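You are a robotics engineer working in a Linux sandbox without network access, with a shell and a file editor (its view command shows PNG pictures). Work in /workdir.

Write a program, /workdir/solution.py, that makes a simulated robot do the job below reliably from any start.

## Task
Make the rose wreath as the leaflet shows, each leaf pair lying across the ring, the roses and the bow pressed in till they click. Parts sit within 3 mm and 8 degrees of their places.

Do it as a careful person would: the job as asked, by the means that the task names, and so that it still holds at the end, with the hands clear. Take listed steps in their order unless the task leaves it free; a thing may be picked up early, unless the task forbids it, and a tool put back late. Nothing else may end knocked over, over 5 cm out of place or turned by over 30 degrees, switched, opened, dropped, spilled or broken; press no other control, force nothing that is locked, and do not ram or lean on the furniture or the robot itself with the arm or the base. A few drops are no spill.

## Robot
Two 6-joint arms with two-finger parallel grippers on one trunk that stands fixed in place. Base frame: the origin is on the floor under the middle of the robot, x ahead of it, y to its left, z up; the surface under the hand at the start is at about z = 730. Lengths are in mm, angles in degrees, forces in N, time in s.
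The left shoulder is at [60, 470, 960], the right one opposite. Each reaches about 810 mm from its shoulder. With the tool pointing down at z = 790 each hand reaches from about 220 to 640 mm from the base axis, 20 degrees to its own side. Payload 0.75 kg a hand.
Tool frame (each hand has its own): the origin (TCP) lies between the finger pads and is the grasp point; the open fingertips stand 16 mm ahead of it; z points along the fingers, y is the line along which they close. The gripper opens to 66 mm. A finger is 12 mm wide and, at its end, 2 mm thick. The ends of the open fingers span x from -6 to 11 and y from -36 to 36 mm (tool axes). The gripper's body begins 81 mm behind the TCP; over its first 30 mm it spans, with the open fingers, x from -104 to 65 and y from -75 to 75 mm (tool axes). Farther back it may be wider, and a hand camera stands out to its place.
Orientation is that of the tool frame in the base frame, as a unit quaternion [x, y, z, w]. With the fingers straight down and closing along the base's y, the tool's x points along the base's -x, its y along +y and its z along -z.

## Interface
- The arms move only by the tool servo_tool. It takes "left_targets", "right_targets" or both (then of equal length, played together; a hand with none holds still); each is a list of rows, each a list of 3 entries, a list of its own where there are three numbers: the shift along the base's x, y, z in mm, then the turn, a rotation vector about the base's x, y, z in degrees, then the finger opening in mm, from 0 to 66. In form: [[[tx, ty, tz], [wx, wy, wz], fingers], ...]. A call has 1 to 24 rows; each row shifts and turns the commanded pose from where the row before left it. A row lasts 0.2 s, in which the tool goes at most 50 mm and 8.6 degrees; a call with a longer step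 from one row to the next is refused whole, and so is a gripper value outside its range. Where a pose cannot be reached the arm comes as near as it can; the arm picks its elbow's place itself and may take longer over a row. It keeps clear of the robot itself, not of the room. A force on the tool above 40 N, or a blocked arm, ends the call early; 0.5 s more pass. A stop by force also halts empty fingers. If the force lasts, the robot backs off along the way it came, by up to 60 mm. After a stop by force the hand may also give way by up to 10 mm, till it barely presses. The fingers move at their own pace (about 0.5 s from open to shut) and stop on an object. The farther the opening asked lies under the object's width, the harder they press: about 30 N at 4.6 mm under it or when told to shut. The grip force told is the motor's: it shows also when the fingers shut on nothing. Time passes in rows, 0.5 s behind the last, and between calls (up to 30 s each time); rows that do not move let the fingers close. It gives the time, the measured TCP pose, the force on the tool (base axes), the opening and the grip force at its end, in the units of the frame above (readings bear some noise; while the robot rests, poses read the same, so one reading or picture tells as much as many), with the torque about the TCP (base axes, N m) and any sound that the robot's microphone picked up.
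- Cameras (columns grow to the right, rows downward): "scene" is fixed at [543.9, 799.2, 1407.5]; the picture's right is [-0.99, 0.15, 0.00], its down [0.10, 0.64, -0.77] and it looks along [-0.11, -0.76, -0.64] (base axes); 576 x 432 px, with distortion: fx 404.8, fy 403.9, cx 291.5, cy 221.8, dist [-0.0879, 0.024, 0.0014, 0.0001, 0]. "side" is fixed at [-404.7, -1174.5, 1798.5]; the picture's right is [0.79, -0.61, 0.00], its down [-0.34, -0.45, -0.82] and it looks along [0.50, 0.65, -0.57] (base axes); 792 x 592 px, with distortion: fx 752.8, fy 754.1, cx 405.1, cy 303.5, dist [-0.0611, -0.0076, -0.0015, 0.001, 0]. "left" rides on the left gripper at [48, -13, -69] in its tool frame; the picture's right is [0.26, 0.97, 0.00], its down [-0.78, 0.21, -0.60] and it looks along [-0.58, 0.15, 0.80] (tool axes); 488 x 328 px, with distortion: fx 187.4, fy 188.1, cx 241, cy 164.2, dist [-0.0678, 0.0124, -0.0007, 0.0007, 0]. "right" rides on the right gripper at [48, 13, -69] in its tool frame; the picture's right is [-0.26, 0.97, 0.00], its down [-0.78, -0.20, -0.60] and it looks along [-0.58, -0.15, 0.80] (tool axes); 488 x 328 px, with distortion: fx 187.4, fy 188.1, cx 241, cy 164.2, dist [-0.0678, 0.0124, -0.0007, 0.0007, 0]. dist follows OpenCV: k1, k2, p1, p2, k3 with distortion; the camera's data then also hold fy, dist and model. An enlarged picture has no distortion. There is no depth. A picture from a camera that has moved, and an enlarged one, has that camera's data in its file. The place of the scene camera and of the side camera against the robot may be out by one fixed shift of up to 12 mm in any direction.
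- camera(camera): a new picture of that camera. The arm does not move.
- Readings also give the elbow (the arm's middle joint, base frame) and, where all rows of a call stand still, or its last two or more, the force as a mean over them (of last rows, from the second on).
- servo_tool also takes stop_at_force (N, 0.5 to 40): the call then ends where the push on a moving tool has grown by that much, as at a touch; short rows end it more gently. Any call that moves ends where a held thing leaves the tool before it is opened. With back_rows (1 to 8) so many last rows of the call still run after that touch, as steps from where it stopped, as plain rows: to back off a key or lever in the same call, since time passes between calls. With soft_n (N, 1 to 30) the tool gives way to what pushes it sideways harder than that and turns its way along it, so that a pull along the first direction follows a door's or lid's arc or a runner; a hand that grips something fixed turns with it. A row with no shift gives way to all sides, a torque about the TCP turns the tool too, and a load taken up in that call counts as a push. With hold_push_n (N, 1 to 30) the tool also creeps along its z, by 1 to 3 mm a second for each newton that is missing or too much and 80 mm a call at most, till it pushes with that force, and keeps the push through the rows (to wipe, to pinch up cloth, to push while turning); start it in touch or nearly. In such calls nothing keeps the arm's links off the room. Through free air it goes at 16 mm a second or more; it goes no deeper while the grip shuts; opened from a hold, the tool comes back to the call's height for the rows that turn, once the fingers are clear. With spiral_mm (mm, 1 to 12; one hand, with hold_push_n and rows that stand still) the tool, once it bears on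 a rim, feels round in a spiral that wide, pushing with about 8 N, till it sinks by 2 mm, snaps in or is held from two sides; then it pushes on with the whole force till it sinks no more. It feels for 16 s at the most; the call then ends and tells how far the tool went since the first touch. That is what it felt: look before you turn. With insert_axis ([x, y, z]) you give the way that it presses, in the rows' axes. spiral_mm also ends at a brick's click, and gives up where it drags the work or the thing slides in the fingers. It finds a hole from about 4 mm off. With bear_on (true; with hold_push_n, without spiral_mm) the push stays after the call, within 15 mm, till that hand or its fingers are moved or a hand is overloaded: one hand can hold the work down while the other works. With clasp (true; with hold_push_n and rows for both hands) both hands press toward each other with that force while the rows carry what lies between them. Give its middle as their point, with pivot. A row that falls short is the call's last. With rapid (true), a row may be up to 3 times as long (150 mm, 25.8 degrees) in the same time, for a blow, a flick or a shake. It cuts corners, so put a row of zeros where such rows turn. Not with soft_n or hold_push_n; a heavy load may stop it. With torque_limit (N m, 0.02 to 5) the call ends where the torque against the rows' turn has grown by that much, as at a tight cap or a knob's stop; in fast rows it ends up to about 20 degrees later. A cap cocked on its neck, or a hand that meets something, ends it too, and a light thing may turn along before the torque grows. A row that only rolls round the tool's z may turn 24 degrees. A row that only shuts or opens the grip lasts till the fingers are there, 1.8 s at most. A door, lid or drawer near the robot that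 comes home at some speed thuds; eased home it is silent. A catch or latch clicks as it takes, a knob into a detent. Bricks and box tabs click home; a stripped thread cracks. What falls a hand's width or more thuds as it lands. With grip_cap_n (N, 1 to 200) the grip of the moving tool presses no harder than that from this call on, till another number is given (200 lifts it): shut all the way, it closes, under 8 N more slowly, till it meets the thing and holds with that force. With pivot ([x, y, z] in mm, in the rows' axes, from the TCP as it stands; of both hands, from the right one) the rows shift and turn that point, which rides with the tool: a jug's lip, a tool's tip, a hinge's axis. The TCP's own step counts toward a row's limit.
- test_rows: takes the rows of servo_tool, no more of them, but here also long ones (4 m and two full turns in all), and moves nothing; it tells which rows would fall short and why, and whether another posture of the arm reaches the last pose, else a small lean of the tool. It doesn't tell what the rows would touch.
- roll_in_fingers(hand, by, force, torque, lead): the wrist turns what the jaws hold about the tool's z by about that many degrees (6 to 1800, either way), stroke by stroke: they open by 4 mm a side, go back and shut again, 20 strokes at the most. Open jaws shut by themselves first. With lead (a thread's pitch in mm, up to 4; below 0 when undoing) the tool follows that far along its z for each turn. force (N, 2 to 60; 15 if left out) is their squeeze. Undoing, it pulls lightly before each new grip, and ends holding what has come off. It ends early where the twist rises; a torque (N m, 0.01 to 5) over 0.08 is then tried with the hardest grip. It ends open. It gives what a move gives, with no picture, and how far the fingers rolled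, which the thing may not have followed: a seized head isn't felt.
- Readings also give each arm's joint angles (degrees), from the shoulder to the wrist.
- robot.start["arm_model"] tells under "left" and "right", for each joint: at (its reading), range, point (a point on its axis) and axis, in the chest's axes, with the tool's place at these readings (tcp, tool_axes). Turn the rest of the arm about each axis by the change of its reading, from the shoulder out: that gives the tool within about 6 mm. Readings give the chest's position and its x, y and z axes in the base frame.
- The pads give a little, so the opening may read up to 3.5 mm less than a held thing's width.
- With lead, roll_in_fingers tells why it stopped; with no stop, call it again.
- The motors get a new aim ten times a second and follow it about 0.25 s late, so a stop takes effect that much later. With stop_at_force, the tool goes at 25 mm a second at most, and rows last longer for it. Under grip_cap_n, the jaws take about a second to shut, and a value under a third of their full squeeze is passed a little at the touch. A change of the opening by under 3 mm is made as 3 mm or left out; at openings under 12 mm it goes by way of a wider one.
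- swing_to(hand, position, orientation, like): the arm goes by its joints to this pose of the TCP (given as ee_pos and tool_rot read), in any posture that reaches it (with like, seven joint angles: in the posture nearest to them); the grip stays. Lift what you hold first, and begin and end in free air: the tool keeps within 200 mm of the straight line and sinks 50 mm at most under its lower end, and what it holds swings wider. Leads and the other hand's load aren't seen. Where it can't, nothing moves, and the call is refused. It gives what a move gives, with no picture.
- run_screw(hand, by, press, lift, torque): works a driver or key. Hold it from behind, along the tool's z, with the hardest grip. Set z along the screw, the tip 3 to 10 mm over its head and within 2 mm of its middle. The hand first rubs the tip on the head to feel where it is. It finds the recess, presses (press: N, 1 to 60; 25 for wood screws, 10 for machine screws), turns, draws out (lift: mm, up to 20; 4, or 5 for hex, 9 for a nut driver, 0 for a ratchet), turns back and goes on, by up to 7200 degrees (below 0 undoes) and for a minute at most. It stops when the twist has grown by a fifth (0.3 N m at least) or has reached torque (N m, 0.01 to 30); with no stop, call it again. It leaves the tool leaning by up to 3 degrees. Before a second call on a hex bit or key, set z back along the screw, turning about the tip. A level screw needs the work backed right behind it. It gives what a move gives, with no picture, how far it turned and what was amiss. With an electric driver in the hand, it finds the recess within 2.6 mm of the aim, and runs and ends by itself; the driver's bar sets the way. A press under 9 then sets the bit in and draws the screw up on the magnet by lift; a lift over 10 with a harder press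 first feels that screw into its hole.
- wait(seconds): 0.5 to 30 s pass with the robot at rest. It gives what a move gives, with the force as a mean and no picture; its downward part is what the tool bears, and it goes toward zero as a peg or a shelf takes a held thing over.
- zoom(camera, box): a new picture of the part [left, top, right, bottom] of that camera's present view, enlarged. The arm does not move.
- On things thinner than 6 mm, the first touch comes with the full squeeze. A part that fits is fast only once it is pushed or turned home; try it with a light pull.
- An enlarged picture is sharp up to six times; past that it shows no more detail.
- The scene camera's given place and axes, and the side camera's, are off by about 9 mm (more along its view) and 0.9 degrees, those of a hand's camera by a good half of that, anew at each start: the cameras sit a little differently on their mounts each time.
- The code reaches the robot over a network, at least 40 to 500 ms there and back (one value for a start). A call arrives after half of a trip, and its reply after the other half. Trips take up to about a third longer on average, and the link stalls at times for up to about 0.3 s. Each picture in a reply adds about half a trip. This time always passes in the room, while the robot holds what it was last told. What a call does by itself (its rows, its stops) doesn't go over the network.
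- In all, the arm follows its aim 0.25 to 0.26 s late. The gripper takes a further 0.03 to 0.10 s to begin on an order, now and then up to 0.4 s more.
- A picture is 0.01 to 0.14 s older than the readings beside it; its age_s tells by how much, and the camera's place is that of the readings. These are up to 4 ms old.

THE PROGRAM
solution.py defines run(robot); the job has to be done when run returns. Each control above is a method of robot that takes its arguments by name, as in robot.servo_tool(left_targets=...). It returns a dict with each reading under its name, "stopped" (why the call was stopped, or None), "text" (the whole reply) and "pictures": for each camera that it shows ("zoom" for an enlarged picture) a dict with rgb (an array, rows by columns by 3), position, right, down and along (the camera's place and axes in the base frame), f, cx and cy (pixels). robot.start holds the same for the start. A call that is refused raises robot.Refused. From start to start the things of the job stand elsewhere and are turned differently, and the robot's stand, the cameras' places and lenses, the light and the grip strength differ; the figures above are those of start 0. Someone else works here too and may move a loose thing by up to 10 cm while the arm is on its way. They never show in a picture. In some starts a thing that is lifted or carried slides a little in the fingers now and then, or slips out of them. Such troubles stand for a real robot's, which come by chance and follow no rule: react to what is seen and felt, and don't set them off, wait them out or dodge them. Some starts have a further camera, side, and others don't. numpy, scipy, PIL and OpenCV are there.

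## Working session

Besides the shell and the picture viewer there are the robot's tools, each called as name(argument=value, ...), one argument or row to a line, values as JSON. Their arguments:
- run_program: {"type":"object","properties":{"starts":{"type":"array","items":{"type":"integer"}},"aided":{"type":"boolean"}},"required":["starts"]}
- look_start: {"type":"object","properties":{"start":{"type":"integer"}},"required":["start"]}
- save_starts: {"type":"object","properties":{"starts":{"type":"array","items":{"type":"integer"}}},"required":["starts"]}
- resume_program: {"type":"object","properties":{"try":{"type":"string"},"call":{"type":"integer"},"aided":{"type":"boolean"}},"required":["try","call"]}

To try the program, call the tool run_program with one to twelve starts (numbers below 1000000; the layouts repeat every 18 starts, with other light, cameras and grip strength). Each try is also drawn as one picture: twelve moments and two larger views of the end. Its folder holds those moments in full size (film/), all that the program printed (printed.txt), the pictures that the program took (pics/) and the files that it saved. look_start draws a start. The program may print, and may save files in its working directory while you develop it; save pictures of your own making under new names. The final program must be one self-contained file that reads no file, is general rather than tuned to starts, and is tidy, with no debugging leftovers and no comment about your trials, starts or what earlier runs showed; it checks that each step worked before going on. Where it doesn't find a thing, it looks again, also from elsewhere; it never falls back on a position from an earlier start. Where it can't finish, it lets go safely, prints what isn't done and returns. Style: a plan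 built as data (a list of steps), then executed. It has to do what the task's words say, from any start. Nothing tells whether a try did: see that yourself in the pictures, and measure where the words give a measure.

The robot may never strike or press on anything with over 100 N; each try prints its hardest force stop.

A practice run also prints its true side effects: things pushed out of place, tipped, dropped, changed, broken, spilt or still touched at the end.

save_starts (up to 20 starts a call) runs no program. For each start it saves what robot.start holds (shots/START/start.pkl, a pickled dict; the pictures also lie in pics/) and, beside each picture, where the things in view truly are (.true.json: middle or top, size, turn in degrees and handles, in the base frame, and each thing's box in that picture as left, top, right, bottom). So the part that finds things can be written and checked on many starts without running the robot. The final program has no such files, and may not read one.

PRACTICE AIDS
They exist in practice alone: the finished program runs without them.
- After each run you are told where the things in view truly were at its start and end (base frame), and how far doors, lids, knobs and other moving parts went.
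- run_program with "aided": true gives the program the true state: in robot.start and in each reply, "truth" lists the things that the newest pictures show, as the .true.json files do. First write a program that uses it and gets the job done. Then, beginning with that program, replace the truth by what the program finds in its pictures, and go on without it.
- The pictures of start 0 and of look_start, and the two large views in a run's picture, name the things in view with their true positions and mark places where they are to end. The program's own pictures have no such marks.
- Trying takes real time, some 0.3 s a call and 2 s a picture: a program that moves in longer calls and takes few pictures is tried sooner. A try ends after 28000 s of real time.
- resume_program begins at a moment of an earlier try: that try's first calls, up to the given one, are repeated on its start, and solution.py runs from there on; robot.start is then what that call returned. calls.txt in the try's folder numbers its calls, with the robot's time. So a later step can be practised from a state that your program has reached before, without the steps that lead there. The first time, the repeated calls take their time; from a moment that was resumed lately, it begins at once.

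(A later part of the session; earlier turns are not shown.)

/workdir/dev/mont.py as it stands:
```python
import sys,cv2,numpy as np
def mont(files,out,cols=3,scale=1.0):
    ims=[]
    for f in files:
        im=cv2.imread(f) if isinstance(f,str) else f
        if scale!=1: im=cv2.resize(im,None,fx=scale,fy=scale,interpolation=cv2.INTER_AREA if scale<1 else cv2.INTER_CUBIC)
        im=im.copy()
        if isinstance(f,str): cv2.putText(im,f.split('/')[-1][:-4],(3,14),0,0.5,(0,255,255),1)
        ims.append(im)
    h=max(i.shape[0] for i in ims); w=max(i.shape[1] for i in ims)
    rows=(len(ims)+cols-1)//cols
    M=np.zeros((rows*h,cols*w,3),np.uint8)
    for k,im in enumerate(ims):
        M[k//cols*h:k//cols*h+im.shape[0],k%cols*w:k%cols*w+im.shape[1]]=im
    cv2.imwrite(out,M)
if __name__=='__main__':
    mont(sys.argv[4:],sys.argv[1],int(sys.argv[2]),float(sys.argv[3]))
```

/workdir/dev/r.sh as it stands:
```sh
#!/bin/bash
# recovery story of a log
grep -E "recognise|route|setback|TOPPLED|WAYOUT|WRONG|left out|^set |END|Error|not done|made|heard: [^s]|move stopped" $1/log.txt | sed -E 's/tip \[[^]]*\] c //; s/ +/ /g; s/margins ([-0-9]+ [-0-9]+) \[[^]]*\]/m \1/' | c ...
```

```bash
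cd /workdir; cat src/90_job.py
```

```text
# ---------------------------------------------------------------- the job

EASY_ROUTE, HARDEST_ROUTE, STOPOVER_COST, TOPPLING_COST = 4.5, 44.0, 3.0, 16.0
TURN_TOLERANCE, HEIGHT_TOLERANCE = 4.0, 2.2
ATTEMPTS = 12


class Workshop:
    """What is known of the table, and the steps of the job."""

    def __init__(self, robot):
        self.link = Link(robot)
        self.arms = [Arm(self.link, "right"), Arm(self.link, "left")]
        self.ring, self.hold = None, None
        self.sightings, self.misses, self.surveys = [], [], 0
        self.seated, self.clicked, self.presses = {}, set(), Counter()

    def other(self, arm):
        return self.arms[1 - self.arms.index(arm)]

    def nearer(self, point):
        return min(self.arms, key=lambda arm: np.linalg.norm(arm.shoulder - point))

    def arm_for(self, point):
        """The arm that is nearer to the point, with the other one out of its way."""
        arm = self.nearer(point)
        park(self.other(arm))
        return arm

    def seated_parts(self, but=None):
        return [(kind, self.ring @ pose) for hole, (kind, pose) in self.seated.items() if hole != but]

    def things(self, loose=True):
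        return ([sighting.footprint for sighting in self.sightings if loose]
                + [pose.place(kind.mesh.vertices) for kind, pose in self.seated_parts()])

    def relief(self, loose=True):
        return bench_relief(self.ring, self.things(loose))

    def unclicked(self):
        return [hole for hole, (kind, _) in self.seated.items() if kind.clicks and hole not in self.clicked]

    # -------- getting ready

    def clear_hands(self):
        for arm in self.arms[::-1]:
            park(arm)

    def find_ring(self):
        self.ring = locate_ring(self.arms)

    def calibrate_arm(self, index):
        calibrate(self.arms[index], self.ring)

    # -------- finding a part

    def survey(self):
        views, aside = [], (0, -120, 60, -240)[self.surveys % 4]
        self.surveys += 1
        self.clear_hands()
        for arm in self.arms:
            arm.grip = WIDE_OPEN
            views += survey_views(arm, self.ring, aside)
            park(arm)
        self.sightings = spot_parts(views, self.ring, self.seated_parts())

    def forget(self, kind, pose):
        """Takes a part that has been measured out of the sightings."""
        shape = cKDTree(pose.place(kind.mesh.surface)[:, :2])
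        for sighting in self.sightings:
            margin = 13 if sighting.kind is kind else 5
            sighting.footprint = sighting.footprint[shape.query(sighting.footprint[:, :2])[0] > margin]
        self.sightings = [sighting for sighting in self.sightings if sighting.share > 0.12]

    def missed(self, point):
        return sum(np.linalg.norm((miss - point)[:2]) < 25 for miss in self.misses)

    def measure(self, kind, point, seated, number=0):
        """The pose of a part near the point, other than these seated ones; None if none is made out."""
        views = two_views(self.arm_for(point), self.relief(), point, number)
        pose, found = recognise(kind, point, views, self.ring, seated)
        return pose if found > 0.5 and has_own_colour(kind, pose, views) else None

    def measure_loose(self, kind, point, aim):
        number = self.missed(point)
        self.misses.append(point)
        pose = self.measure(kind, aim, self.seated_parts(), number)
        if pose is None:
            raise Setback(f"there is no {kind.name} where one was expected")
        self.misses.pop()
        self.forget(kind, pose)
        return pose

    def find_part(self, kind):
        """The pose of a loose part of this kind."""
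        def doubt(sighting):
            odd = max(abs(np.log(sighting.share)) - (1.7 if kind is LEAF else 0.9), 0)
            return 2 * self.missed(sighting.point) + 2 * odd + np.linalg.norm(sighting.point - self.ring.p) / 300

        if not any(sighting.kind is kind and doubt(sighting) < 2.5 for sighting in self.sightings):
            self.survey()
        sighting = min((sighting for sighting in self.sightings if sighting.kind is kind), key=doubt, default=None)
        if sighting is None:
            raise Setback(f"no loose {kind.name} is to be seen")
        return self.measure_loose(kind, sighting.point, sighting.aim(self.missed(sighting.point)))

    # -------- moving a part

    def toppling_spot(self, kind):
        return free_spot(self.arms, self.relief(), self.ring, kind.room + 12)

    def choose_route(self, kind, pose, holes, stops):
        """Straight to the farthest hole that is easy to reach; else the easiest way, with one more stop or without."""
        relief, shoulder, middle = self.relief(), self.nearer(pose.p).shoulder, pose.place(kind.middle)
        holes = sorted(holes, key=lambda hole: -np.linalg.norm(hole_mouth(self.ring, hole) - shoulder))
        goals = [seats(self.ring, kind, hole) for hole in holes]
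        surroundings = self.relief(loose=self.missed(middle) < 2)
        picks = ways_to_pick(self.arms, surroundings, pose, grasps(kind))
        for places in goals:
            route = best_route(picks, relief, places, EASY_ROUTE)
            if route:
                return route
        spot = free_spot(self.arms, relief, self.ring, kind.room)
        places = sum(goals, []) + stopovers(self.arms, relief, kind, spot, goals[0], STOPOVER_COST + 2 * stops)
        route = best_route(picks, relief, places, HARDEST_ROUTE)
        limit = (route.cost if route else HARDEST_ROUTE) - TOPPLING_COST
        if limit > 0:
            picks = cheapest_first(picks + ways_to_snatch(self.arms, surroundings, kind, pose))
            route = toppling_route(picks, relief, kind, self.toppling_spot(kind), limit) or route
        if route is None:
            self.misses.append(middle)
            raise Setback(f"neither hand can take the {kind.name} as it lies")
        return route

    def pick(self, route, kind, pose):
        arm = route.arm
        park(self.other(arm))
        self.hold = grip(route, kind, pose)
        shift = way_out(self.ring, bench_relief(self.ring), self.things(loose=False), self.hold.pose.place(kind.mesh.vertices),
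                        arm.pose().place(hand_points(kind.pinches[0].width)))
        if shift.any():
            arm.move(arm.pose().shifted(shift + UP), pace=3, touching=True)
        arm.move(arm.pose().shifted(22 * UP), pace=5)
        arm.move(arm.pose().shifted(35 * UP), pace=12)
        if not route.place.topples:
            self.hold.sight(guesses=[route.grasp.closed.inverse()])

    def carry(self, pose):
        """Brings the held part over the pose, clear of all that stands there."""
        hold = self.hold
        lowest = pose.place(hold.kind.mesh.vertices)[:, 2].min()
        hold.arm.travel(hold.tool_for(pose.shifted((PARTS_TOP + 8 - lowest) * UP)), pace=25)
        hold.sight()
        if angle_between(hold.pose.axis, pose.axis) > 18:
            raise Setback(f"the {hold.kind.name} has slid in the fingers")

    def post_observer(self, pose):
        """Puts the other hand where its camera sees the stem's tip of the held part at this pose."""
        observer, vertices = self.other(self.hold.arm), self.hold.kind.mesh.vertices
        part = pose.place(vertices[vertices[:, 2] > STEM_LENGTH])
        observer.grip = WIDE_OPEN
        observer.travel(lookout(observer, self.relief(), self.hold.tool_for(pose), part, pose.p + 2 * UP, self.things()))
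        return observer

    def let_go(self):
        hold, self.hold = self.hold, None
        hold.release()

    def topple(self, tool):
        """Brings the hand to this pose and lets the held part fall over."""
        arm = self.hold.arm
        arm.travel(tool.shifted(50 * UP), pace=25)
        arm.move(tool, pace=5, touching=True)
        self.let_go()

    def put_down(self, pose):
        self.carry(pose)
        if pose.tilt < 1:
            plumb(self.hold, self.post_observer(pose), pose)
        else:
            self.hold.bring(pose, 8, pace=6)
        self.hold.bring(pose, -1.5, pace=2, touching=True)
        self.let_go()

    def set_part(self, kind, holes, count):
        """Seats loose parts of this kind till so many of the holes are filled."""
        while sum(hole in self.seated for hole in holes) < count:
            free = [hole for hole in holes if hole not in self.seated]
            pose = self.find_part(kind)
            for stops in range(6):
                hole = next((hole for hole in free if self.stands_in(pose, hole)), None)
                if hole is not None:
                    self.take_over(kind, hole, pose)
                    break
                route = self.choose_route(kind, pose, free, stops)
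                self.pick(route, kind, pose)
                if route.place.hole is not None:
                    self.seat(route.place.hole)
                    break
                if route.place.topples:
                    self.topple(route.place.pose @ route.grasp.closed)
                else:
                    self.put_down(route.place.pose)
                spot = np.r_[route.place.pose.place(kind.middle)[:2], SIGHT_LEVEL - 5]
                pose = self.measure_loose(kind, spot, spot)
            else:
                raise Setback(f"the {kind.name} does not come to lie so that it can be set")

    def seat(self, hole):
        hold, arm, kind = self.hold, self.hold.arm, self.hold.kind
        _, place = best_place(arm, self.relief(), hold.pinch, hold.held.inverse(), seats(self.ring, kind, hole))
        if place is None:
            raise Setback(f"the {kind.name} sits too far askew in the fingers")
        heard, mouth = self.link.clicks, place.pose.shifted(STEM_LENGTH * UP)
        self.carry(mouth)
        mouth = feed_stem(hold, self.post_observer(mouth), mouth)
        askew = wrap(heading(mouth.R[:, 0]) - heading(hold.pose.R[:, 0]))
        hold.twist(askew if kind not in ROSES and abs(askew) > 1.5 else 0, max(hold.pose.p[2] - (RING_TOP - 9.5), 0))
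        pose = Pose(mouth.p - hold.offset - STEM_LENGTH * UP, about_z(heading(hold.pose.R[:, 0])))
        self.let_go()
        self.presses[hole] = 0
        self.clicked = self.clicked | {hole} if self.link.clicks > heard else self.clicked - {hole}
        self.finish(arm, kind, hole, pose)

    # -------- a part that is in its hole

    def stands_in(self, pose, hole):
        off = pose.p - hole_mouth(self.ring, hole)
        return pose.tilt < 15 and np.linalg.norm(off[:2]) < 11 and off[2] < -4

    def turn_error(self, kind, pose):
        """Degrees by which a part in its hole has to be turned."""
        errors = [wrap(heading(pose.p - self.ring.p) + spin - heading(pose.R[:, 0])) for spin in kind.turns]
        return 0.0 if kind in ROSES else min(errors, key=abs)

    def turn_true(self, kind, hole, pose):
        """Turns a part in its hole toward how it is to sit: by a blade or loop where there is room, else in a grip.

        Gives the arm and the part's new pose.
        """
        relief, degrees = self.relief(), np.clip(self.turn_error(kind, pose), -20, 20)
        pushes = ways_to_pick(self.arms, relief, pose, straddles(kind, degrees))
        if pushes:
            route, method = pushes[0], push_round
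        else:
            picks, turned = ways_to_pick(self.arms, relief, pose, grasps(kind)), Pose(pose.p, about_z(degrees) @ pose.R)
            route, method = best_route(picks, relief, [Place(turned, hole)], HARDEST_ROUTE), twist_round
        if route is None:
            raise Setback(f"neither hand gets at the {kind.name} in hole {hole}")
        park(self.other(route.arm))
        return route.arm, method(route, kind, pose, degrees)

    def take_over(self, kind, hole, pose):
        """Goes to a part that stands in its hole, and finishes it."""
        self.seated.pop(hole, None)
        arm = self.arm_for(pose.p)
        arm.grip = WIDE_OPEN
        arm.travel(pressing_pose(arm, self.relief(), pose.place(kind.crown))[0].backed(30))
        self.finish(arm, kind, hole, pose)

    def finish(self, arm, kind, hole, pose):
        """With the hand just above it: turns the part true, presses it home, and checks how it sits."""
        allowed = min(self.presses[hole] + 3, len(PRESS_LEADS))
        for _ in range(12):
            pose, found = refine_pose(kind, pose, [arm.look_at(pose.place(kind.middle), 115)], (3, 3, 2), 2, 6)
            if found < 0.4 or not self.stands_in(pose, hole):
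                raise Setback(f"the {kind.name} is not in hole {hole}")
            home = hole in self.clicked if kind.clicks else pose.p[2] < RING_TOP - STEM_LENGTH + HEIGHT_TOLERANCE
            if abs(self.turn_error(kind, pose)) > TURN_TOLERANCE:
                arm, pose = self.turn_true(kind, hole, pose)
            elif not home and self.presses[hole] < allowed:
                arm = self.arm_for(pose.p)
                self.presses[hole] += 1
                if press(arm, self.relief(), kind, pose, PRESS_LEADS[self.presses[hole] - 1]):
                    self.clicked.add(hole)
            else:
                seat = seats(self.ring, kind, hole)[0].pose
                self.seated[hole] = kind, self.ring.inverse() @ Pose(seat.p, about_z(heading(pose.R[:, 0])))
                return
        raise Setback(f"the {kind.name} in hole {hole} does not come to sit true")

    def look_over(self):
        """The pose of each seated part as it is now; None where it is not made out in its hole."""
        poses = {}
        for arm in self.arms:
            park(self.other(arm))
            arm.grip = WIDE_OPEN
            arm.travel(vantage(arm, self.relief(), self.ring.place([0, 45 * arm.sign, 0]), 300, 0, 0))
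            for hole, (kind, pose) in zip(self.seated, self.seated_parts()):
                if self.ring.local(pose.p)[1] * arm.sign > -arm.sign:
                    view = arm.look_at(pose.place(kind.middle), 115)
                    fits = [refine_pose(kind, pose @ Pose(R=about_z(spin)), [view], (3, 3, 1), 2, 8) for spin in (0, 18, -18)]
                    pose, found = max(fits, key=lambda fit: fit[1])
                    poses[hole] = pose if found > 0.35 and self.stands_in(pose, hole) else None
        return poses

    def check_wreath(self, groups):
        """Looks at all that is set so far, and mends what is turned, lost or not yet clicked in."""
        for _ in range(4):
            sound = True
            for hole, pose in self.look_over().items():
                kind, expected = self.seated[hole]
                if pose is None:
                    pose = self.measure(kind, (self.ring @ expected).place(kind.middle), self.seated_parts(but=hole))
                if pose is None or not self.stands_in(pose, hole):
                    del self.seated[hole]
                    sound = False
                elif (abs(self.turn_error(kind, pose)) > TURN_TOLERANCE + 1
                      or hole in self.unclicked() and self.presses[hole] < len(PRESS_LEADS)):
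                    self.take_over(kind, hole, pose)
                    sound = False
            for kind, holes in groups:
                sound &= all(hole in self.seated for hole in holes)
                self.set_part(kind, holes, len(holes))
            if sound:
                return
        raise Setback("the wreath does not stay as it is set")

    # -------- after a setback

    def free_hands(self):
        """Lays down what a hand still holds, and takes both hands clear."""
        hold = self.hold
        if hold is not None:
            park(self.other(hold.arm))
            relief, tool = self.relief(), hold.held.inverse()
            places = toppling_places(hold.kind, self.toppling_spot(hold.kind), tool)
            _, place = best_place(hold.arm, relief, hold.pinch, tool, places)
            if place is not None and hold.arm.opening > min(hold.pinch.least, 1.5):
                self.topple(place.pose @ tool)
            else:
                self.let_go()
        self.clear_hands()

    def recover(self):
        self.free_hands()
        if self.surveys:
            self.ring = track_ring(self.nearer(self.ring.p), self.ring)
            self.survey()


# The leaflet's steps after the first, with the holes counted from the ring's hanging loop.
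LEAFLET = ((LEAF, (0, 2, 4, 6, 8, 10, 12)), (PINK_ROSE, (1, 5, 9, 13)), (RED_ROSE, (3, 11)), (BOW, (7,)))


def build_plan():
    """The job as a list of steps: a name, a method of the workshop and its arguments."""
    plan = [("clear the view", Workshop.clear_hands, ()),
            ("find the ring", Workshop.find_ring, ()),
            ("calibrate the right arm", Workshop.calibrate_arm, (0,)),
            ("calibrate the left arm", Workshop.calibrate_arm, (1,))]
    for stage, (kind, holes) in enumerate(LEAFLET, 1):
        plan += [(f"set {kind.name} {count} of {len(holes)}", Workshop.set_part, (kind, holes, count))
                 for count in range(1, len(holes) + 1)]
        if kind in (LEAF, BOW):
            plan.append((f"check the wreath after the {kind.name}", Workshop.check_wreath, (LEAFLET[:stage],)))
    return plan + [("take the hands clear", Workshop.clear_hands, ())]


def attempt(robot, action, *arguments):
    """Runs the action; tells whether it went through."""
    try:
        action(*arguments)
    except (Setback, robot.Refused) as trouble:
        print(f"  setback: {trouble}")
        return False
    return True


def run(robot):
    shop, plan = Workshop(robot), build_plan()
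    for number, (name, action, arguments) in enumerate(plan):
        print(name)
        for _ in range(ATTEMPTS):
            if attempt(robot, action, shop, *arguments):
                break
            attempt(robot, shop.recover)
        else:
            attempt(robot, shop.free_hands)
            print("not done: " + "; ".join(step[0] for step in plan[number:]))
            return
    if shop.unclicked():
        print(f"not done: no click was heard from the parts in holes {shop.unclicked()}")
    else:
        print("the wreath is made")
```

```bash
cd /workdir; for s in 0 3; do echo "=== $s"; dev/r.sh runs/036_start$s 150 | awk '/set bow/{f=1} f' | head -70; done
```

```text
=== 0
set bow 1 of 1
 #1705 recognise 0.88 [535.2 217.6 750.6] yaw 134.2 tilt 40.3 TRUE ribb [535.4 217.3 751. ] yaw 134.0 tilt 41
 #1705 route 1.23 left hole 7 spin -180 pitch -14 h 32.0 roll 0 picklean 26 m 16 22 tilt 0 w 17 
 setback: DROPPED on purpose at [-64. 372.]
 #1767 recognise 0.55 [393.4 439.8 750.5] yaw -21.2 tilt 71.5 TRUE ribb [393.4 439.3 753. ] yaw -21.0 tilt 71
 #1767 route 7.36 left hole None spin 80 pitch 69 h 32.8 roll 0 picklean 0 m 33 15 tilt 35 w 36 TOPPLE SNATCH 3.2 at [16.5 1. 32.8] cva 59
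 setback: the bow got away from the closing fingers
 #1822 recognise 0.58 [376.5 426.5 749.4] yaw -5.4 tilt 71.0 TRUE ribb [375.4 425.3 753. ] yaw -6.0 tilt 71
 #1822 route 8.49 left hole None spin 78 pitch 67 h 32.4 roll 0 picklean 0 m 30 15 tilt 37 w 33 TOPPLE SNATCH 4.0 at [17.8 0.9 32.4] cva 55
 setback: the bow got away from the closing fingers
 #1880 recognise 0.64 [373.2 413.9 753.8] yaw 26.3 tilt 79.3 TRUE ribb [373.4 413.3 756. ] yaw 26.0 tilt 80
 #1880 route 10.07 left hole None spin -149 pitch -31 h 19.3 roll 0 picklean 0 m 27 13 tilt 78 w 35 TOPPLE SNATCH 1.0 at [ 1. -4.5 19.3] cva 6
 #1899 TOPPLED g 22.7
 #1906 recognise 0.53 [ 277.9 -119.1 751.8] yaw -114.2 tilt 62.0 TRUE ribb [ 278.4 -119.7 753. ] yaw -114.0 tilt 62
 #1906 route 7.93 right hole None spin -254 pitch 54 h 32.0 roll 0 picklean 0 m 33 22 tilt 39 w 32 TOPPLE SNATCH 4.2 at [-18.9 0.9 32. ] cva -48
 #1922 TOPPLED g 9.1
 #1929 recognise 0.66 [ 278.4 -160.5 752.5] yaw -43.3 tilt 62.0 TRUE ribb [ 278.4 -160.7 753. ] yaw -44.0 tilt 62
 #1929 route 7.56 right hole None spin 75 pitch 55 h 32.4 roll 0 picklean 0 m 32 23 tilt 37 w 33 TOPPLE SNATCH 4.0 at [18.1 1.1 32.4] cva 50
 setback: the bow got away from the closing fingers
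 #1983 recognise 0.54 [ 272.7 -186.5 750.4] yaw 6.1 tilt 61.5 TRUE ribb [ 272.4 -187.7 753. ] yaw 6.0 tilt 62
 #1983 route 7.60 right hole None spin 2 pitch -3 h 19.3 roll 0 picklean 0 m 27 35 tilt 62 w 39 TOPPLE SNATCH 0.1 at [ 0.1 -4.2 19.3] cva -1
 #1999 TOPPLED g 32.5
 #2005 recognise 0.44 [ 310.9 -132.4 757.8] yaw 1.8 tilt 83.4 TRUE ribb [ 310.4 -132.7 760. ] yaw 0.0 tilt 85
 setback: there is no bow where one was expected
 setback: no loose bow is to be seen
 #2086 recognise 0.27 [ 315.9 -137.1 762.6] yaw 14.5 tilt 76.1 TRUE ribb [ 310.4 -132.7 760. ] yaw 0.0 tilt 85
 setback: there is no bow where one was expected
 setback: no loose bow is to be seen
 #2168 recognise 0.67 [ 311.2 -132.2 758.2] yaw 0.7 tilt 85.1 TRUE ribb [ 310.4 -132.7 760. ] yaw 0.0 tilt 85
 #2168 route 8.46 right hole None spin 54 pitch 49 h 18.0 roll 0 picklean 0 m 34 35 tilt 85 w 36 TOPPLE SNATCH -0.1 at [ 1. -0.7 18. ] cva 6
 setback: the bow is no longer where it was seen
 setback: no loose bow is to be seen
 setback: no loose bow is to be seen
 setback: no loose bow is to be seen
 #2331 recognise 0.67 [ 310.9 -132.3 758.3] yaw 0.6 tilt 85.1 TRUE ribb [ 310.4 -132.7 760. ] yaw 0.0 tilt 85
 #2331 route 8.45 right hole None spin -125 pitch -50 h 18.0 roll 0 picklean 0 m 33 33 tilt 85 w 36 TOPPLE SNATCH -0.1 at [ 1. -0.7 18. ] cva 6
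 #2348 TOPPLED g 35.2
 #2355 recognise 0.61 [ 307.4 -108.4 759. ] yaw 177.0 tilt 84.6 TRUE ribb [ 307.4 -108.7 760. ] yaw 178.0 tilt 85
 #2355 route 8.55 right hole None spin -186 pitch -1 h 17.8 roll 0 picklean 0 m 32 33 tilt 85 w 35 TOPPLE SNATCH 0.2 at [-0.1 -0.9 17.8] cva 0
 setback: the bow is no longer where it was seen
not done: set bow 1 of 1; check the wreath after the bow; take the hands clear
END calls 2386 robot time 3898.9 real 2362 cpu 226
=== 3
set bow 1 of 1
 #1497 recognise 0.75 [350.9 203.2 757.1] yaw -89.5 tilt 0.1 TRUE ribb [350. 203.5 756. ] yaw -90.0 tilt 0
 #1497 route 0.30 left hole 7 spin 0 pitch 2 h 31.0 roll 0 picklean 2 m 38 14 tilt 0 w 17 
 setback: DROPPED on purpose at [-91. 69.]
 #1542 recognise 0.78 [356.8 80.8 759.2] yaw 50.9 tilt 71.7 TRUE ribb [357. 80.5 759. ] yaw 51.0 tilt 71
 #1542 route 6.95 left hole None spin -249 pitch 53 h 33.8 roll 0 picklean 15 m 23 14 tilt 28 w 40 TOPPLE SNATCH 3.4 at [-16.7 -0.5 33.8] cva -59
 setback: the bow got away from the closing fingers
 #1589 recognise 0.83 [330.3 123.4 754.3] yaw 112.3 tilt 179.9 TRUE ribb [329. 123.5 753. ] yaw 112.0 tilt 180
 #1589 route 10.32 left hole None spin -120 pitch 135 h 4.0 roll 0 picklean 45 m 26 19 tilt 80 w 6 TOPPLE 
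 #1605 TOPPLED g 4.6
 #1613 recognise 0.18 [ 371. -167.4 792. ] yaw 117.0 tilt 44.8 TRUE ribb [ 401. -173.5 759. ] yaw 52.0 tilt 71
 setback: there is no bow where one was expected
 #1643 recognise 0.71 [ 400.7 -173.5 758.6] yaw 51.9 tilt 70.8 TRUE ribb [ 401. -173.5 759. ] yaw 52.0 tilt 71
 #1643 route 8.24 right hole None spin 5 pitch 20 h 20.2 roll 0 picklean 15 m 18 35 tilt 68 w 35 TOPPLE SNATCH 0.2 at [ 0.3 -2.9 20.2] cva 2
 #1660 TOPPLED g 33.1
 #1666 recognise 0.53 [ 311.5 -138.3 760. ] yaw 1.8 tilt 85.3 TRUE ribb [ 312. -138.5 760. ] yaw 2.0 tilt 85
 #1666 route 8.18 right hole None spin 46 pitch 39 h 17.9 roll 0 picklean 0 m 34 34 tilt 85 w 36 TOPPLE SNATCH -0.1 at [ 0.7 -0.7 17.9] cva 4
 setback: the bow is no longer where it was seen
 #1717 recognise 0.26 [ 310.4 -139.4 756.7] yaw -5.5 tilt 76.8 TRUE ribb [ 312. -138.5 760. ] yaw 2.0 tilt 85
 setback: there is no bow where one was expected
 #1761 recognise 0.71 [ 311.9 -138.3 759. ] yaw 2.1 tilt 85.2 TRUE ribb [ 312. -138.5 760. ] yaw 2.0 tilt 85
 #1761 route 8.30 right hole None spin 43 pitch 37 h 17.9 roll 0 picklean 0 m 34 34 tilt 85 w 36 TOPPLE SNATCH -0.1 at [ 0.7 -0.7 17.9] cva 4
 setback: the bow is no longer where it was seen
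 #1812 recognise 0.71 [ 311.9 -138.5 759.7] yaw 2.1 tilt 85.1 TRUE ribb [ 312. -138.5 760. ] yaw 2.0 tilt 85
 #1812 route 8.21 right hole None spin 42 pitch 36 h 17.9 roll 0 picklean 0 m 34 34 tilt 85 w 36 TOPPLE SNATCH -0.1 at [ 0.6 -0.7 17.9] cva 4
 setback: the bow is no longer where it was seen
 #1861 recognise 0.71 [ 312. -138.3 759. ] yaw 2.0 tilt 84.8 TRUE ribb [ 312. -138.5 760. ] yaw 2.0 tilt 85
 #1861 route 8.29 right hole None spin -139 pitch -36 h 17.9 roll 0 picklean 0 m 34 32 tilt 85 w 36 TOPPLE SNATCH -0.1 at [ 0.7 -0.8 17.9] cva 4
 #1879 TOPPLED g 35.0
 #1885 recognise 0.63 [ 313.1 -113.1 759.3] yaw 177.5 tilt 84.9 TRUE ribb [ 313. -113.5 760. ] yaw 177.0 tilt 85
 #1885 route 8.20 right hole None spin -20 pitch -15 h 17.8 roll 0 picklean 0 m 32 34 tilt 85 w 36 TOPPLE SNATCH -0.1 at [-0.3 -0.8 17.8] cva -1
 #1902 TOPPLED g 35.0
 #1909 recognise 0.67 [ 315.8 -136.8 759.1] yaw -0.6 tilt 85.1 TRUE ribb [ 316. -136.5 760. ] yaw -1.0 tilt 85
 #1909 route 8.31 right hole None spin 57 pitch 51 h 18.0 roll 0 picklean 0 m 33 34 tilt 85 w 36 TOPPLE SNATCH -0.1 at [ 1. -0.7 18. ] cva 6
 setback: the bow is no longer where it was seen
 #1960 recognise 0.69 [ 315.7 -136.9 759.6] yaw -0.7 tilt 85.1 TRUE ribb [ 316. -136.5 760. ] yaw -1.0 tilt 85
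 #1960 route 8.25 right hole None spin 57 pitch 51 h 18.0 roll 0 picklean 0 m 33 34 tilt 85 w 36 TOPPLE SNATCH -0.1 at [ 1. -0.7 18. ] cva 6
 setback: the bow is no longer where it was seen
 #2009 recognise 0.70 [ 315.8 -136.9 759. ] yaw -0.7 tilt 85.2 TRUE ribb [ 316. -136.5 760. ] yaw -1.0 tilt 85
 #2009 route 8.33 right hole None spin 58 pitch 52 h 18.0 roll 0 picklean 0 m 33 34 tilt 85 w 36 TOPPLE SNATCH -0.1 at [ 1. -0.7 18. ] cva 6
 setback: the bow is no longer where it was seen
 #2060 recognise 0.68 [ 315.9 -136.9 759.4] yaw -0.8 tilt 85.3 TRUE ribb [ 316. -136.5 760. ] yaw -1.0 tilt 85
 #2060 route 8.28 right hole None spin 58 pitch 53 h 18.0 roll 0 picklean 0 m 33 34 tilt 85 w 36 TOPPLE SNATCH -0.1 at [ 1.1 -0.7 18. ] cva 6
 setback: the bow is no longer where it was seen
 #2109 recognise 0.68 [ 315.8 -136.9 759.4] yaw -0.8 tilt 85.1 TRUE ribb [ 316. -136.5 760. ] yaw -1.0 tilt 85
 #2109 route 8.27 right hole None spin 58 pitch 52 h 18.0 roll 0 picklean 0 m 33 34 tilt 85 w 36 TOPPLE SNATCH -0.1 at [ 1.1 -0.7 18. ] cva 6
 setback: the bow is no longer where it was seen
 #2160 recognise 0.70 [ 316.1 -136.6 758.8] yaw -0.9 tilt 85.3 TRUE ribb [ 316. -136.5 760. ] yaw -1.0 tilt 85
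 #2160 route 8.36 right hole None spin 59 pitch 54 h 18.0 roll 0 picklean 0 m 33 34 tilt 85 w 36 TOPPLE SNATCH -0.1 at [ 1.1 -0.6 18. ] cva 6
 setback: the bow is no longer where it was seen
not done: set bow 1 of 1; check the wreath after the bow; take the hands clear
END calls 2191 robot time 4009.3 real 2411 cpu 239
```

```bash
cd /workdir; for s in 14 11; do echo "=== $s"; dev/r.sh runs/036_start$s 150 | awk '/set bow/{f=1} f' | head -60; done; cat dev/spy.py | head -120
```

```text
=== 14
set bow 1 of 1
 #1669 recognise 0.80 [524.3 225.7 752.2] yaw -139.4 tilt 40.8 TRUE ribb [524.4 225.2 751. ] yaw -140.0 tilt 41
 #1669 route 1.34 left hole 7 spin 0 pitch 17 h 33.0 roll 0 picklean 24 m 13 23 tilt 0 w 17 
 setback: DROPPED on purpose at [ 5. 67.]
 #1717 recognise 0.85 [504.4 83.9 748. ] yaw -2.4 tilt 21.7 TRUE ribb [504.4 83.2 747. ] yaw -2.0 tilt 22
 #1717 route 2.68 left hole 7 spin -180 pitch -22 h 33.0 roll 10 picklean 25 m 10 24 tilt 0 w 17 
 setback: DROPPED on purpose at [ 60. 338.]
 setback: no loose bow is to be seen
 #1807 recognise 0.66 [563.7 359.5 758.9] yaw 13.5 tilt 71.2 TRUE ribb [563.4 358.2 759. ] yaw 13.0 tilt 71
 #1807 route 10.88 left hole None spin 68 pitch 59 h 32.8 roll 0 picklean 30 m 6 17 tilt 24 w 40 TOPPLE SNATCH 5.6 at [-16.8 -5. 32.8] cva -83
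 #1818 move stopped left stopped in row 2 (left hand): the held thing left the tool; the commanded pose is now the measured o
 #1827 TOPPLED g 0.0
 #1834 recognise 0.00 [ 407.4 -130. 782.9] yaw 77.8 tilt 41.0 TRUE pink [438.4 -29.8 759. ] yaw 175.0 tilt 0
 setback: there is no bow where one was expected
 #1866 recognise 0.63 [575.5 355.7 758.7] yaw 0.4 tilt 71.0 TRUE ribb [575.4 355.2 759. ] yaw 0.0 tilt 71
 #1866 route 9.86 left hole None spin 90 pitch 63 h 27.8 roll 0 picklean 15 m 25 16 tilt 36 w 48 TOPPLE SNATCH 4.7 at [-3.8 -5.3 27.8] cva -58
 setback: the bow is no longer where it was seen
 setback: no loose bow is to be seen
 #1943 recognise 0.63 [575.7 355.7 758.6] yaw 0.5 tilt 71.2 TRUE ribb [575.4 355.2 759. ] yaw 0.0 tilt 71
 #1943 route 9.72 left hole None spin 90 pitch 64 h 28.0 roll 0 picklean 15 m 24 16 tilt 36 w 49 TOPPLE SNATCH 4.4 at [-3.4 -5.4 28. ] cva -58
 setback: the bow is no longer where it was seen
 #1982 recognise 0.60 [575.7 355.8 758.4] yaw 0.5 tilt 71.1 TRUE ribb [575.4 355.2 759. ] yaw 0.0 tilt 71
 #1982 route 8.97 left hole None spin 90 pitch 63 h 27.7 roll 0 picklean 15 m 24 16 tilt 36 w 48 TOPPLE SNATCH 4.8 at [-3.8 -5.4 27.7] cva -58
 setback: the bow is no longer where it was seen
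 setback: no loose bow is to be seen
 #2059 recognise 0.62 [575.7 355.8 758.1] yaw 0.5 tilt 71.2 TRUE ribb [575.4 355.2 759. ] yaw 0.0 tilt 71
 #2059 route 8.55 left hole None spin 89 pitch 64 h 28.1 roll 0 picklean 15 m 24 16 tilt 36 w 49 TOPPLE SNATCH 4.3 at [-3.3 -5.3 28.1] cva -58
 setback: the bow is no longer where it was seen
 #2097 recognise 0.61 [575.4 355.6 759. ] yaw 0.4 tilt 71.1 TRUE ribb [575.4 355.2 759. ] yaw 0.0 tilt 71
 #2097 route 9.75 left hole None spin 90 pitch 64 h 27.7 roll 0 picklean 15 m 25 16 tilt 36 w 48 TOPPLE SNATCH 4.8 at [-3.8 -5.4 27.7] cva -58
 setback: the bow is no longer where it was seen
 setback: no loose bow is to be seen
 #2175 recognise 0.61 [575.5 355.6 758.7] yaw 0.7 tilt 71.0 TRUE ribb [575.4 355.2 759. ] yaw 0.0 tilt 71
 #2175 route 9.64 left hole None spin 90 pitch 63 h 28.0 roll 0 picklean 15 m 24 16 tilt 36 w 49 TOPPLE SNATCH 4.5 at [-3.4 -5.4 28. ] cva -59
 setback: the bow is no longer where it was seen
 #2213 recognise 0.60 [575.7 355.7 758.1] yaw 0.6 tilt 71.0 TRUE ribb [575.4 355.2 759. ] yaw 0.0 tilt 71
 #2213 route 8.59 left hole None spin 90 pitch 63 h 28.0 roll 0 picklean 15 m 24 16 tilt 36 w 49 TOPPLE SNATCH 4.4 at [-3.4 -5.3 28. ] cva -58
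 setback: the bow is no longer where it was seen
not done: set bow 1 of 1; check the wreath after the bow; take the hands clear
END calls 2246 robot time 3907.9 real 2353 cpu 206
=== 11
set bow 1 of 1
 #1853 recognise 0.79 [320.7 224.1 751.6] yaw -101.1 tilt 40.5 TRUE ribb [320.7 223.5 751. ] yaw -101.0 tilt 41
 #1853 route 1.19 left hole 7 spin 0 pitch 17 h 33.0 roll 0 picklean 24 m 30 30 tilt 0 w 17 
 setback: DROPPED on purpose at [ 21. 102.]
 #1899 recognise 0.84 [477.6 198.5 754.5] yaw -72.0 tilt 179.7 TRUE ribb [478.7 197.5 753. ] yaw -72.0 tilt 180
 #1899 route 10.32 left hole None spin -60 pitch 135 h 4.0 roll 0 picklean 45 m 17 27 tilt 80 w 6 TOPPLE 
 #1916 TOPPLED g 4.5
 #1922 recognise 0.15 [404.8 232.1 744.9] yaw -102.2 tilt 73.6 TRUE ribb [417.7 238.5 753. ] yaw -62.0 tilt 180
 setback: there is no bow where one was expected
 #1951 recognise 0.84 [416.8 238.5 754.6] yaw -61.6 tilt 179.6 TRUE ribb [417.7 238.5 753. ] yaw -62.0 tilt 180
 #1951 route 10.25 left hole None spin -60 pitch 135 h 4.0 roll 0 picklean 45 m 26 27 tilt 80 w 6 TOPPLE 
 #1970 TOPPLED g 4.6
 #1975 recognise 0.37 [423.1 247.6 734.5] yaw 108.1 tilt 42.8 TRUE ribb [424.7 240.5 753. ] yaw -75.0 tilt 180
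 setback: there is no bow where one was expected
 #2005 recognise 0.83 [423.9 241. 754.3] yaw -75.2 tilt 179.7 TRUE ribb [424.7 240.5 753. ] yaw -75.0 tilt 180
 #2005 route 9.42 left hole None spin -90 pitch 135 h 4.0 roll 0 picklean 45 m 34 26 tilt 80 w 6 TOPPLE 
 #2026 TOPPLED g 4.5
 #2032 recognise 0.67 [487.1 186.8 741.9] yaw 142.8 tilt 34.9 TRUE ribb [484.7 183.5 753. ] yaw -37.0 tilt 180
 #2032 route 7.42 left hole None spin -142 pitch -24 h 31.2 roll 0 picklean 0 m 22 23 tilt 28 w 28 TOPPLE SNATCH 5.0 at [22.8 -3. 31.2] cva 39
 #2039 WAYOUT [8. 0. 0.]
 #2049 TOPPLED g 25.9
 #2054 recognise 0.89 [467.4 238.9 753.8] yaw -31.4 tilt 179.8 TRUE ribb [467.7 238.5 753. ] yaw -31.0 tilt 180
 #2054 route 10.35 left hole None spin -180 pitch -165 h 24.2 roll 0 picklean 15 m 23 19 tilt 150 w 50 TOPPLE SNATCH 0.5 at [ -0.8 -16.2 24.2] cva -1
 #2070 TOPPLED g 36.3
 #2075 recognise 0.11 [456. 245.1 778.7] yaw 168.3 tilt 48.4 TRUE ribb [477.7 229.5 843. ] yaw -28.0 tilt 155
 setback: there is no bow where one was expected
 #2105 recognise 0.13 [357.3 435.5 768.1] yaw 159.6 tilt 61.0 TRUE ribb [350.7 431.5 847. ] yaw -37.0 tilt 172
 setback: there is no bow where one was expected
 #2135 recognise 0.10 [333.7 306.1 755.5] yaw 153.7 tilt 47.6 TRUE ribb [330.7 306.5 847. ] yaw -60.0 tilt 172
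 setback: there is no bow where one was expected
 #2164 recognise 0.16 [364.7 501.8 741.6] yaw 71.7 tilt 39.0 TRUE ribb [359.7 490.5 846. ] yaw -25.0 tilt 172
 setback: there is no bow where one was expected
 #2194 recognise 0.11 [307.1 180.9 752.4] yaw 137.1 tilt 46.6 TRUE pink [335.7 121.5 759. ] yaw -41.0 tilt 0
 setback: there is no bow where one was expected
 #2224 recognise 0.12 [231.4 421.7 761. ] yaw 160.1 tilt 30.3 TRUE ribb [225.7 429.5 888. ] yaw -46.0 tilt 174
 setback: there is no bow where one was expected
 setback: the left hand has no place from which to look at [221. 287. 757.]
 #2278 recognise 0.14 [240.4 485.9 788.8] yaw 165.5 tilt 45.0 TRUE ribb [251.7 473.5 849. ] yaw -26.0 tilt 162
 setback: there is no bow where one was expected
 #2322 recognise 0.14 [340.2 438. 755.6] yaw 35.2 tilt 16.5 TRUE ribb [327.7 434.5 848. ] yaw 42.0 tilt 171
 setback: there is no bow where one was expected
 #2365 recognise 0.12 [338.4 498.9 774.5] yaw -65.5 tilt 36.8 TRUE ribb [336.7 493.5 846. ] yaw 54.0 tilt 170
 setback: there is no bow where one was expected
not done: set bow 1 of 1; check the wreath after the bow; take the hands clear
END calls 2391 robot time 3939.0 real 2596 cpu 253
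import pickle, os, time, contextlib, traceback
np.set_printoptions(suppress=True,linewidth=220,precision=1)
TK={'leaf pair':LEAF,'pink rose':PINK_ROSE,'red rose':RED_ROSE,'ribbon bow':BOW}
class G: off=np.zeros(3); robot=None; moves=[]; keep=[]; recs=[]
class Spy:
    def __init__(s,robot): s.r=robot; s.start=robot.start; s.n=0; s.truth=robot.start.get('truth') or []; s.last=None; s.Refused=robot.Refused; G.robot=s; s.t=0
    def __getattr__(s,k):
        def f(**kw):
            r=getattr(s.r,k)(**kw); s.n+=1; s.t=r.get('time_s',s.t)
            if r.get('truth'): s.truth=r['truth']
            if k=='servo_tool':
                s.last=r
                extra=[l for l in r['text'].split('\n') if not l.startswith(('left','right','chest','time_s','truth','stopped in'))]
                if extra or r['stopped']: print('   #',s.n,'stopped:',(r['stopped'] or '')[:110],'|',' / '.join(extra)[:300])
            return r
        return f
def set_off(ring):
    t=[t for t in (G.robot.start.get('truth') or []) if t['name']=='wreath project board']
    if t: G.off=ring.p-[t[0]['centre'][0]+5,t[0]['centre'][1],752]
def tstr(p):
    ts=[t for t in G.robot.truth if t['name'] in TK]
    if not ts: return ''
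    t=min(ts,key=lambda t:np.linalg.norm(np.array(t['centre'])+G.off-p))
    return 'TRUE %s %s yaw %s tilt %s'%(t['name'][:4],np.array(t['centre'])+G.off,t['yaw'],t['tilt'])
def pstr(kind,pose):
    V=kind.mesh.vertices; c=pose.place((V.min(0)+V.max(0))/2)
    return 'tip %s c %s yaw %.1f tilt %.1f '%(pose.p,c,heading(pose.R[:,0]),pose.tilt)+tstr(c)
def overlay(v,pts,mesh,labels):
    im=np.ascontiguousarray(v.rgb[...,::-1]).copy()
    for lab,at,n,f in outline(v,pts,mesh,labels):
        gap,drop=find_edges(v,lab,at,n,3)
        for a,g,d in zip(at,gap,drop): cv2.circle(im,tuple(np.round(a*16).astype(int)),14,(255,255,0) if d>.3 and abs(g)<1.5 else (0,0,255),-1,cv2.LINE_AA,4)
    return im
def dump(v): return dict(gain=v.arm.colour_gain,side=v.arm.side,rgb=v.rgb,f=v.f,centre=v.centre,cam=(v.camera.p,v.camera.R),hidden=v.hidden,opening=v.opening)
_move=Arm.move
def move(self,pose,pace=40.0,floor=None,touching=False):
    before=(self.command.copy(),self.joints.copy()); n=G.robot.n
    r=_move(self,pose,pace,floor,touching)
    G.moves.append(dict(side=self.side,before=before,goal=self.solve(pose),command=self.command.copy(),joints=self.joints.copy(),way=self.way.copy(),touching=touching,stopped=r,n=G.robot.n,pace=pace,force=self.force))
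    return r
Arm.move=move
def spied(body):
    def run(robot):
        t0=time.time()
        with open('log.txt','w',buffering=1) as f, contextlib.redirect_stdout(f):
            try: body(Spy(robot))
            except BaseException: traceback.print_exc(file=f)
            print('END calls',G.robot.n,'robot time',G.robot.t,'real %.0f cpu %.0f'%(time.time()-t0,time.process_time()))
        pickle.dump(G.moves,open('moves.pkl','wb'))
        pickle.dump(G.recs,open('recs.pkl','wb'))
        if G.keep: pickle.dump(G.keep,open('keep.pkl','wb'))
    return run
```

```bash
cd /workdir; cat dev/trace.py; cat dev/lib.py; ls runs/036_start3 | head -30; ls runs/036_start3 | wc -l
```

```text
def wrapf(owner,name,after=None,before=None):
    f=getattr(owner,name) if not isinstance(owner,dict) else owner[name]
    def g(*a,**k):
        if before: before(*a,**k)
        r=f(*a,**k)
        if after: after(r,*a,**k)
        return r
    if isinstance(owner,dict): owner[name]=g
    else: setattr(owner,name,g)
GL=globals(); PICS=True
def P(*a): print('  #%d'%G.robot.n,*a)
def save(tag,ims):
    if PICS: cv2.imwrite('o%03d_%s.jpg'%(G.robot.n,tag),np.hstack(ims),[cv2.IMWRITE_JPEG_QUALITY,90])
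wrapf(Workshop,'find_ring',lambda r,s:(set_off(s.ring),P('ring',s.ring.p,'off',G.off)))
wrapf(Workshop,'survey',lambda r,s:P('survey',[(t.kind.name[:4],t.point[:2].round().tolist(),round(t.share,2)) for t in s.sightings]))
def _rec(r,kind,point,views,ring,seated):
    G.recs.append(dict(n=G.robot.n,kind=kind.name,point=point,views=[dump(v) for v in views],ring=(ring.p,ring.R),seated=[(k.name,p.p,p.R) for k,p in seated],truth=G.robot.truth,off=G.off))
    P('recognise %.2f'%r[1],pstr(kind,r[0]) if r[0] else point)
    if r[1]<0.7: save('rec',[overlay(v,v.camera.local(r[0].place(kind.mesh.vertices)),kind.mesh,kind.colours+(STEM,)) if r[0] else v.rgb[...,::-1] for v in views])
wrapf(GL,'recognise',_rec)
def gstr(g):
    return 'spin %.0f pitch %.0f h %.1f'%(heading(g.R[:,1])-90,np.degrees(np.arctan2(-g.R[2,0],-g.R[2,2])),g.place(PINCH_POINT)[2])
wrapf(Workshop,'choose_route',lambda r,s,kind,pose,holes,stops:P('route %.2f'%r.cost,r.arm.side,'hole',r.place.hole,gstr(r.grasp.closed),'roll %.0f'%np.linalg.norm(turn_of(r.grasp.open.R@r.grasp.closed.R.T)),'picklean %.0f'%(180-(pose@r.grasp.open).tilt),'margins %.0f %.0f'%(r.arm.margin(pose@r.grasp.open),r.arm.margin(r.place.pose@r.grasp.closed)),r.place.pose.p,'tilt %.0f w %.0f'%(r.place.pose.tilt,r.grasp.pinch.width),'TOPPLE'*r.place.topples,'SNATCH %.1f at %s cva %.0f'%(r.grasp.cost,r.grasp.open.place(PINCH_POINT),wrap(heading((pose@r.grasp.open).R[:,1])-heading(pose.axis),180)) if not r.grasp.pinch.heights else ''))
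def _ref(r,kind,pose,views,*a,**k):
    if len(views)==1:
        P('refine %.2f d'%r[1],r[0].place(kind.middle)-pose.place(kind.middle),pstr(kind,r[0])); v=views[0]
        save('ref',[overlay(v,v.camera.local(r[0].place(kind.mesh.vertices)),kind.mesh,kind.colours+(STEM,))])
wrapf(GL,'refine_pose',_ref)
def _fit(r,s,own,side,guess,slack): G.fits=getattr(G,'fits',[])+[r[0]]; G.views=(own,side)
wrapf(Hold,'fit',_fit)
_sight=Hold.sight
def sight(s,side=None,guesses=()):
    G.fits=[]; old=s.held
    try: _sight(s,side,guesses)
    finally:
        own,side=G.views; pts=s.shape(s.held,s.squash); L=s.kind.colours+(STEM,); goal=getattr(G,'goal',None)
        P('sight f',' '.join('%.2f'%f for f in G.fits),'g',s.arm.opening,'sq %.2f'%s.squash,'dheld',s.held.p-old.p,turn_of(s.held.R@old.R.T),'off',s.offset,*(['rel',s.pose.p-goal.p,'rot',turn_of(s.pose.R@goal.R.T),'F',s.arm.force,tstr(s.pose.p+16*UP)[10:]] if side is not None else [pstr(s.kind,s.pose)]))
        ims=[overlay(own,s.arm.mount.local(pts),s.kind.mesh,L)]
        if side is not None:
            im=overlay(side,side.camera.local(s.arm.pose().place(pts)+s.offset),s.kind.mesh,L)
            for q in side.project(goal.p+6.3*circle(16)): cv2.circle(im,tuple(np.round(q*16).astype(int)),12,(255,0,255),-1,cv2.LINE_AA,4)
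            ims.append(im)
        save('sight',ims)
Hold.sight=sight
def _br(s,goal,height,**k):
    if height>6.5 or not hasattr(G,'goal') or np.linalg.norm(goal.p-G.goal.p)>5: G.goal=goal
wrapf(Hold,'bring',lambda r,s,goal,height,**k:P('bring',height,'rel',s.pose.p-goal.p),_br)
def _eye(r,view,hole,search):
    if search in (5,12) and hasattr(G,'goal') and np.linalg.norm(hole-G.goal.p)<1e-6:
        if r is None: P('no eyelet'); save('noeye',[view.rgb[...,::-1]])
        else: G.goal=Pose(view.on_level(r,RING_TOP),G.goal.R); P('eyelet moved',G.goal.p-hole)
wrapf(GL,'find_eyelet',_eye)
def _s0(*a,**k): G.n0=G.robot.n
wrapf(GL,'settle',lambda r,arm,tool,tol,**k:P('settle',tol,'calls',G.robot.n-G.n0,arm.pose().place(FINGERTIP)-tool.place(FINGERTIP)),_s0)
wrapf(GL,'lookout',lambda r,ob,relief,tool,part,point,things:P('lookout',(r@ob.mount).p-point,'margin %.0f'%ob.margin(r)))
wrapf(GL,'press',lambda r,arm,relief,kind,pose,lead:P('PRESS',r,arm.side,'lean %.0f'%(180-arm.pose().tilt),tstr(pose.p+20*UP)))
def _mv(r,s,pose,pace=40,floor=None,touching=False):
    if r: P('move stopped',s.side,r[:100])
wrapf(Arm,'move',_mv)
wrapf(Hold,'twist',lambda r,s,d,sink=0:P('twist %.1f sink %.1f'%(d,sink),s.pose.p,'F',s.arm.force))
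wrapf(Workshop,'put_down',lambda r,s,pose:P('PUTDOWN',pose.p,'tilt %.0f'%pose.tilt))
wrapf(Arm,'bear',lambda r,s,pose,pt,f:P('  bear %d'%-f[2],'at',s.pose().place(pt),'aim',pose.place(pt)[:2],'F',s.force,r or ''))
wrapf(GL,'has_own_colour',lambda r,*a:r or P('WRONG COLOUR'))
wrapf(GL,'way_out',lambda r,*a:r.any() and P('WAYOUT',r))
wrapf(GL,'track_ring',lambda r,arm,ring:P('track',r.p-ring.p,'%.1f'%heading(r.R[:,0])))
def _sp(r,views,ring,seated): G.keep.append(dict(n=G.robot.n,views=[dump(v) for v in views],ring=(ring.p,ring.R),seated=[(k.name,p.p,p.R) for k,p in seated],truth=G.robot.truth,off=G.off))
wrapf(GL,'spot_parts',_sp)
wrapf(Workshop,'topple',lambda r,s,tool:P('TOPPLED g',G.g0),lambda s,tool:setattr(G,'g0',s.hold.arm.opening))
run=spied(run)
wrapf(GL,'push_round',lambda r,route,kind,pose,d:P('PUSHED %.1f'%d,route.arm.side,'cost %.1f lean %.0f wing %.0f spin %.0f open %d->%d used %.1f'%(route.cost,180-(pose@route.grasp.open).tilt,np.linalg.norm((pose@route.grasp.open).place(PINCH_POINT)[:2]-G.shop.ring.p[:2]),wrap(heading(route.grasp.closed.R[:,1])-90,180),route.grasp.pinch.opening,route.grasp.pinch.width,G.co),'goal %.1f'%(heading(pose.R[:,0])+d)))
wrapf(GL,'between_fingers',lambda r,*a:len(r) and setattr(G,'co',(r[:,1].min()+r[:,1].max())/2))
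wrapf(Workshop,'__init__',lambda r,s,robot:setattr(G,'shop',s))
import glob,sys,pickle
sys.path.insert(0,'/workdir/dev')
from mont import mont
for f in sorted(glob.glob('/workdir/src/*.py')): exec(compile(open(f).read(),f,'exec'))
np.set_printoptions(suppress=True,linewidth=200,precision=2)
class FakeArm:
    pass
def mkview(d):
    v=View.__new__(View); v.arm=FakeArm(); v.arm.colour_gain=d['gain']; v.arm.side=d['side']; v.rgb=d['rgb']; v.f=d['f']; v.centre=d['centre']; v.camera=Pose(*d['cam']); v.scores={}; v.finger_mask=d['hidden']; v.opening=d.get('opening',66)
    return v
def overlay(v,pts,mesh,labels,crop=None):
    im=np.ascontiguousarray(v.rgb[...,::-1]).copy()
    for lab,at,n,f in outline(v,pts,mesh,labels):
        gap,drop=find_edges(v,lab,at,n,3)
        for a,g,d in zip(at,gap,drop): cv2.circle(im,tuple(np.round(a*16).astype(int)),14,(255,255,0) if d>.3 and abs(g)<1.5 else (0,0,255),-1,cv2.LINE_AA,4)
    return im
class FakeRobot:
    def __init__(s,start): s.start=start
def views006():
    st,log=pickle.load(open('/workdir/runs/006_start0/log.pkl','rb')); o=pickle.load(open('/workdir/runs/010_start0/out.pkl','rb'))
    arms={}
    for h in ('left','right'):
        a=arms[h]=Arm(FakeRobot(st),h); a.errors,p,R,a.colour_gain=o['cal'][h]; a.mount=Pose(p,R)
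    out=[]
    for i,(name,k,r,last,dt) in enumerate(log):
        if name!='zoom': continue
        a=arms[k['camera']]; pic=r['pictures']['zoom']; a.read(last)
        R=Rotation.from_matrix(np.array([pic[k] for k in ("right","down","along")]).T).as_matrix()
        a.joints=a.backward(Pose(pic['position'],R)@MOUNTS[a.side].inverse()); v=View(a,pic); v.i=i; out.append(v)
    return out,np.array(o['ring'][0])-[469,0,752]
calls.txt
film
film.png
keep.pkl
log.txt
moves.pkl
o088_ref.jpg
o094_sight.jpg
o098_sight.jpg
o1005_ref.jpg
o1011_sight.jpg
o1014_sight.jpg
o1018_sight.jpg
o1022_sight.jpg
o1027_ref.jpg
o102_sight.jpg
o1033_ref.jpg
o1043_ref.jpg
o1054_ref.jpg
o1063_sight.jpg
o106_sight.jpg
o1106_ref.jpg
o111_ref.jpg
o1132_ref.jpg
o1139_sight.jpg
o1144_sight.jpg
o1148_sight.jpg
o1152_sight.jpg
o1155_sight.jpg
o1159_sight.jpg
181
```

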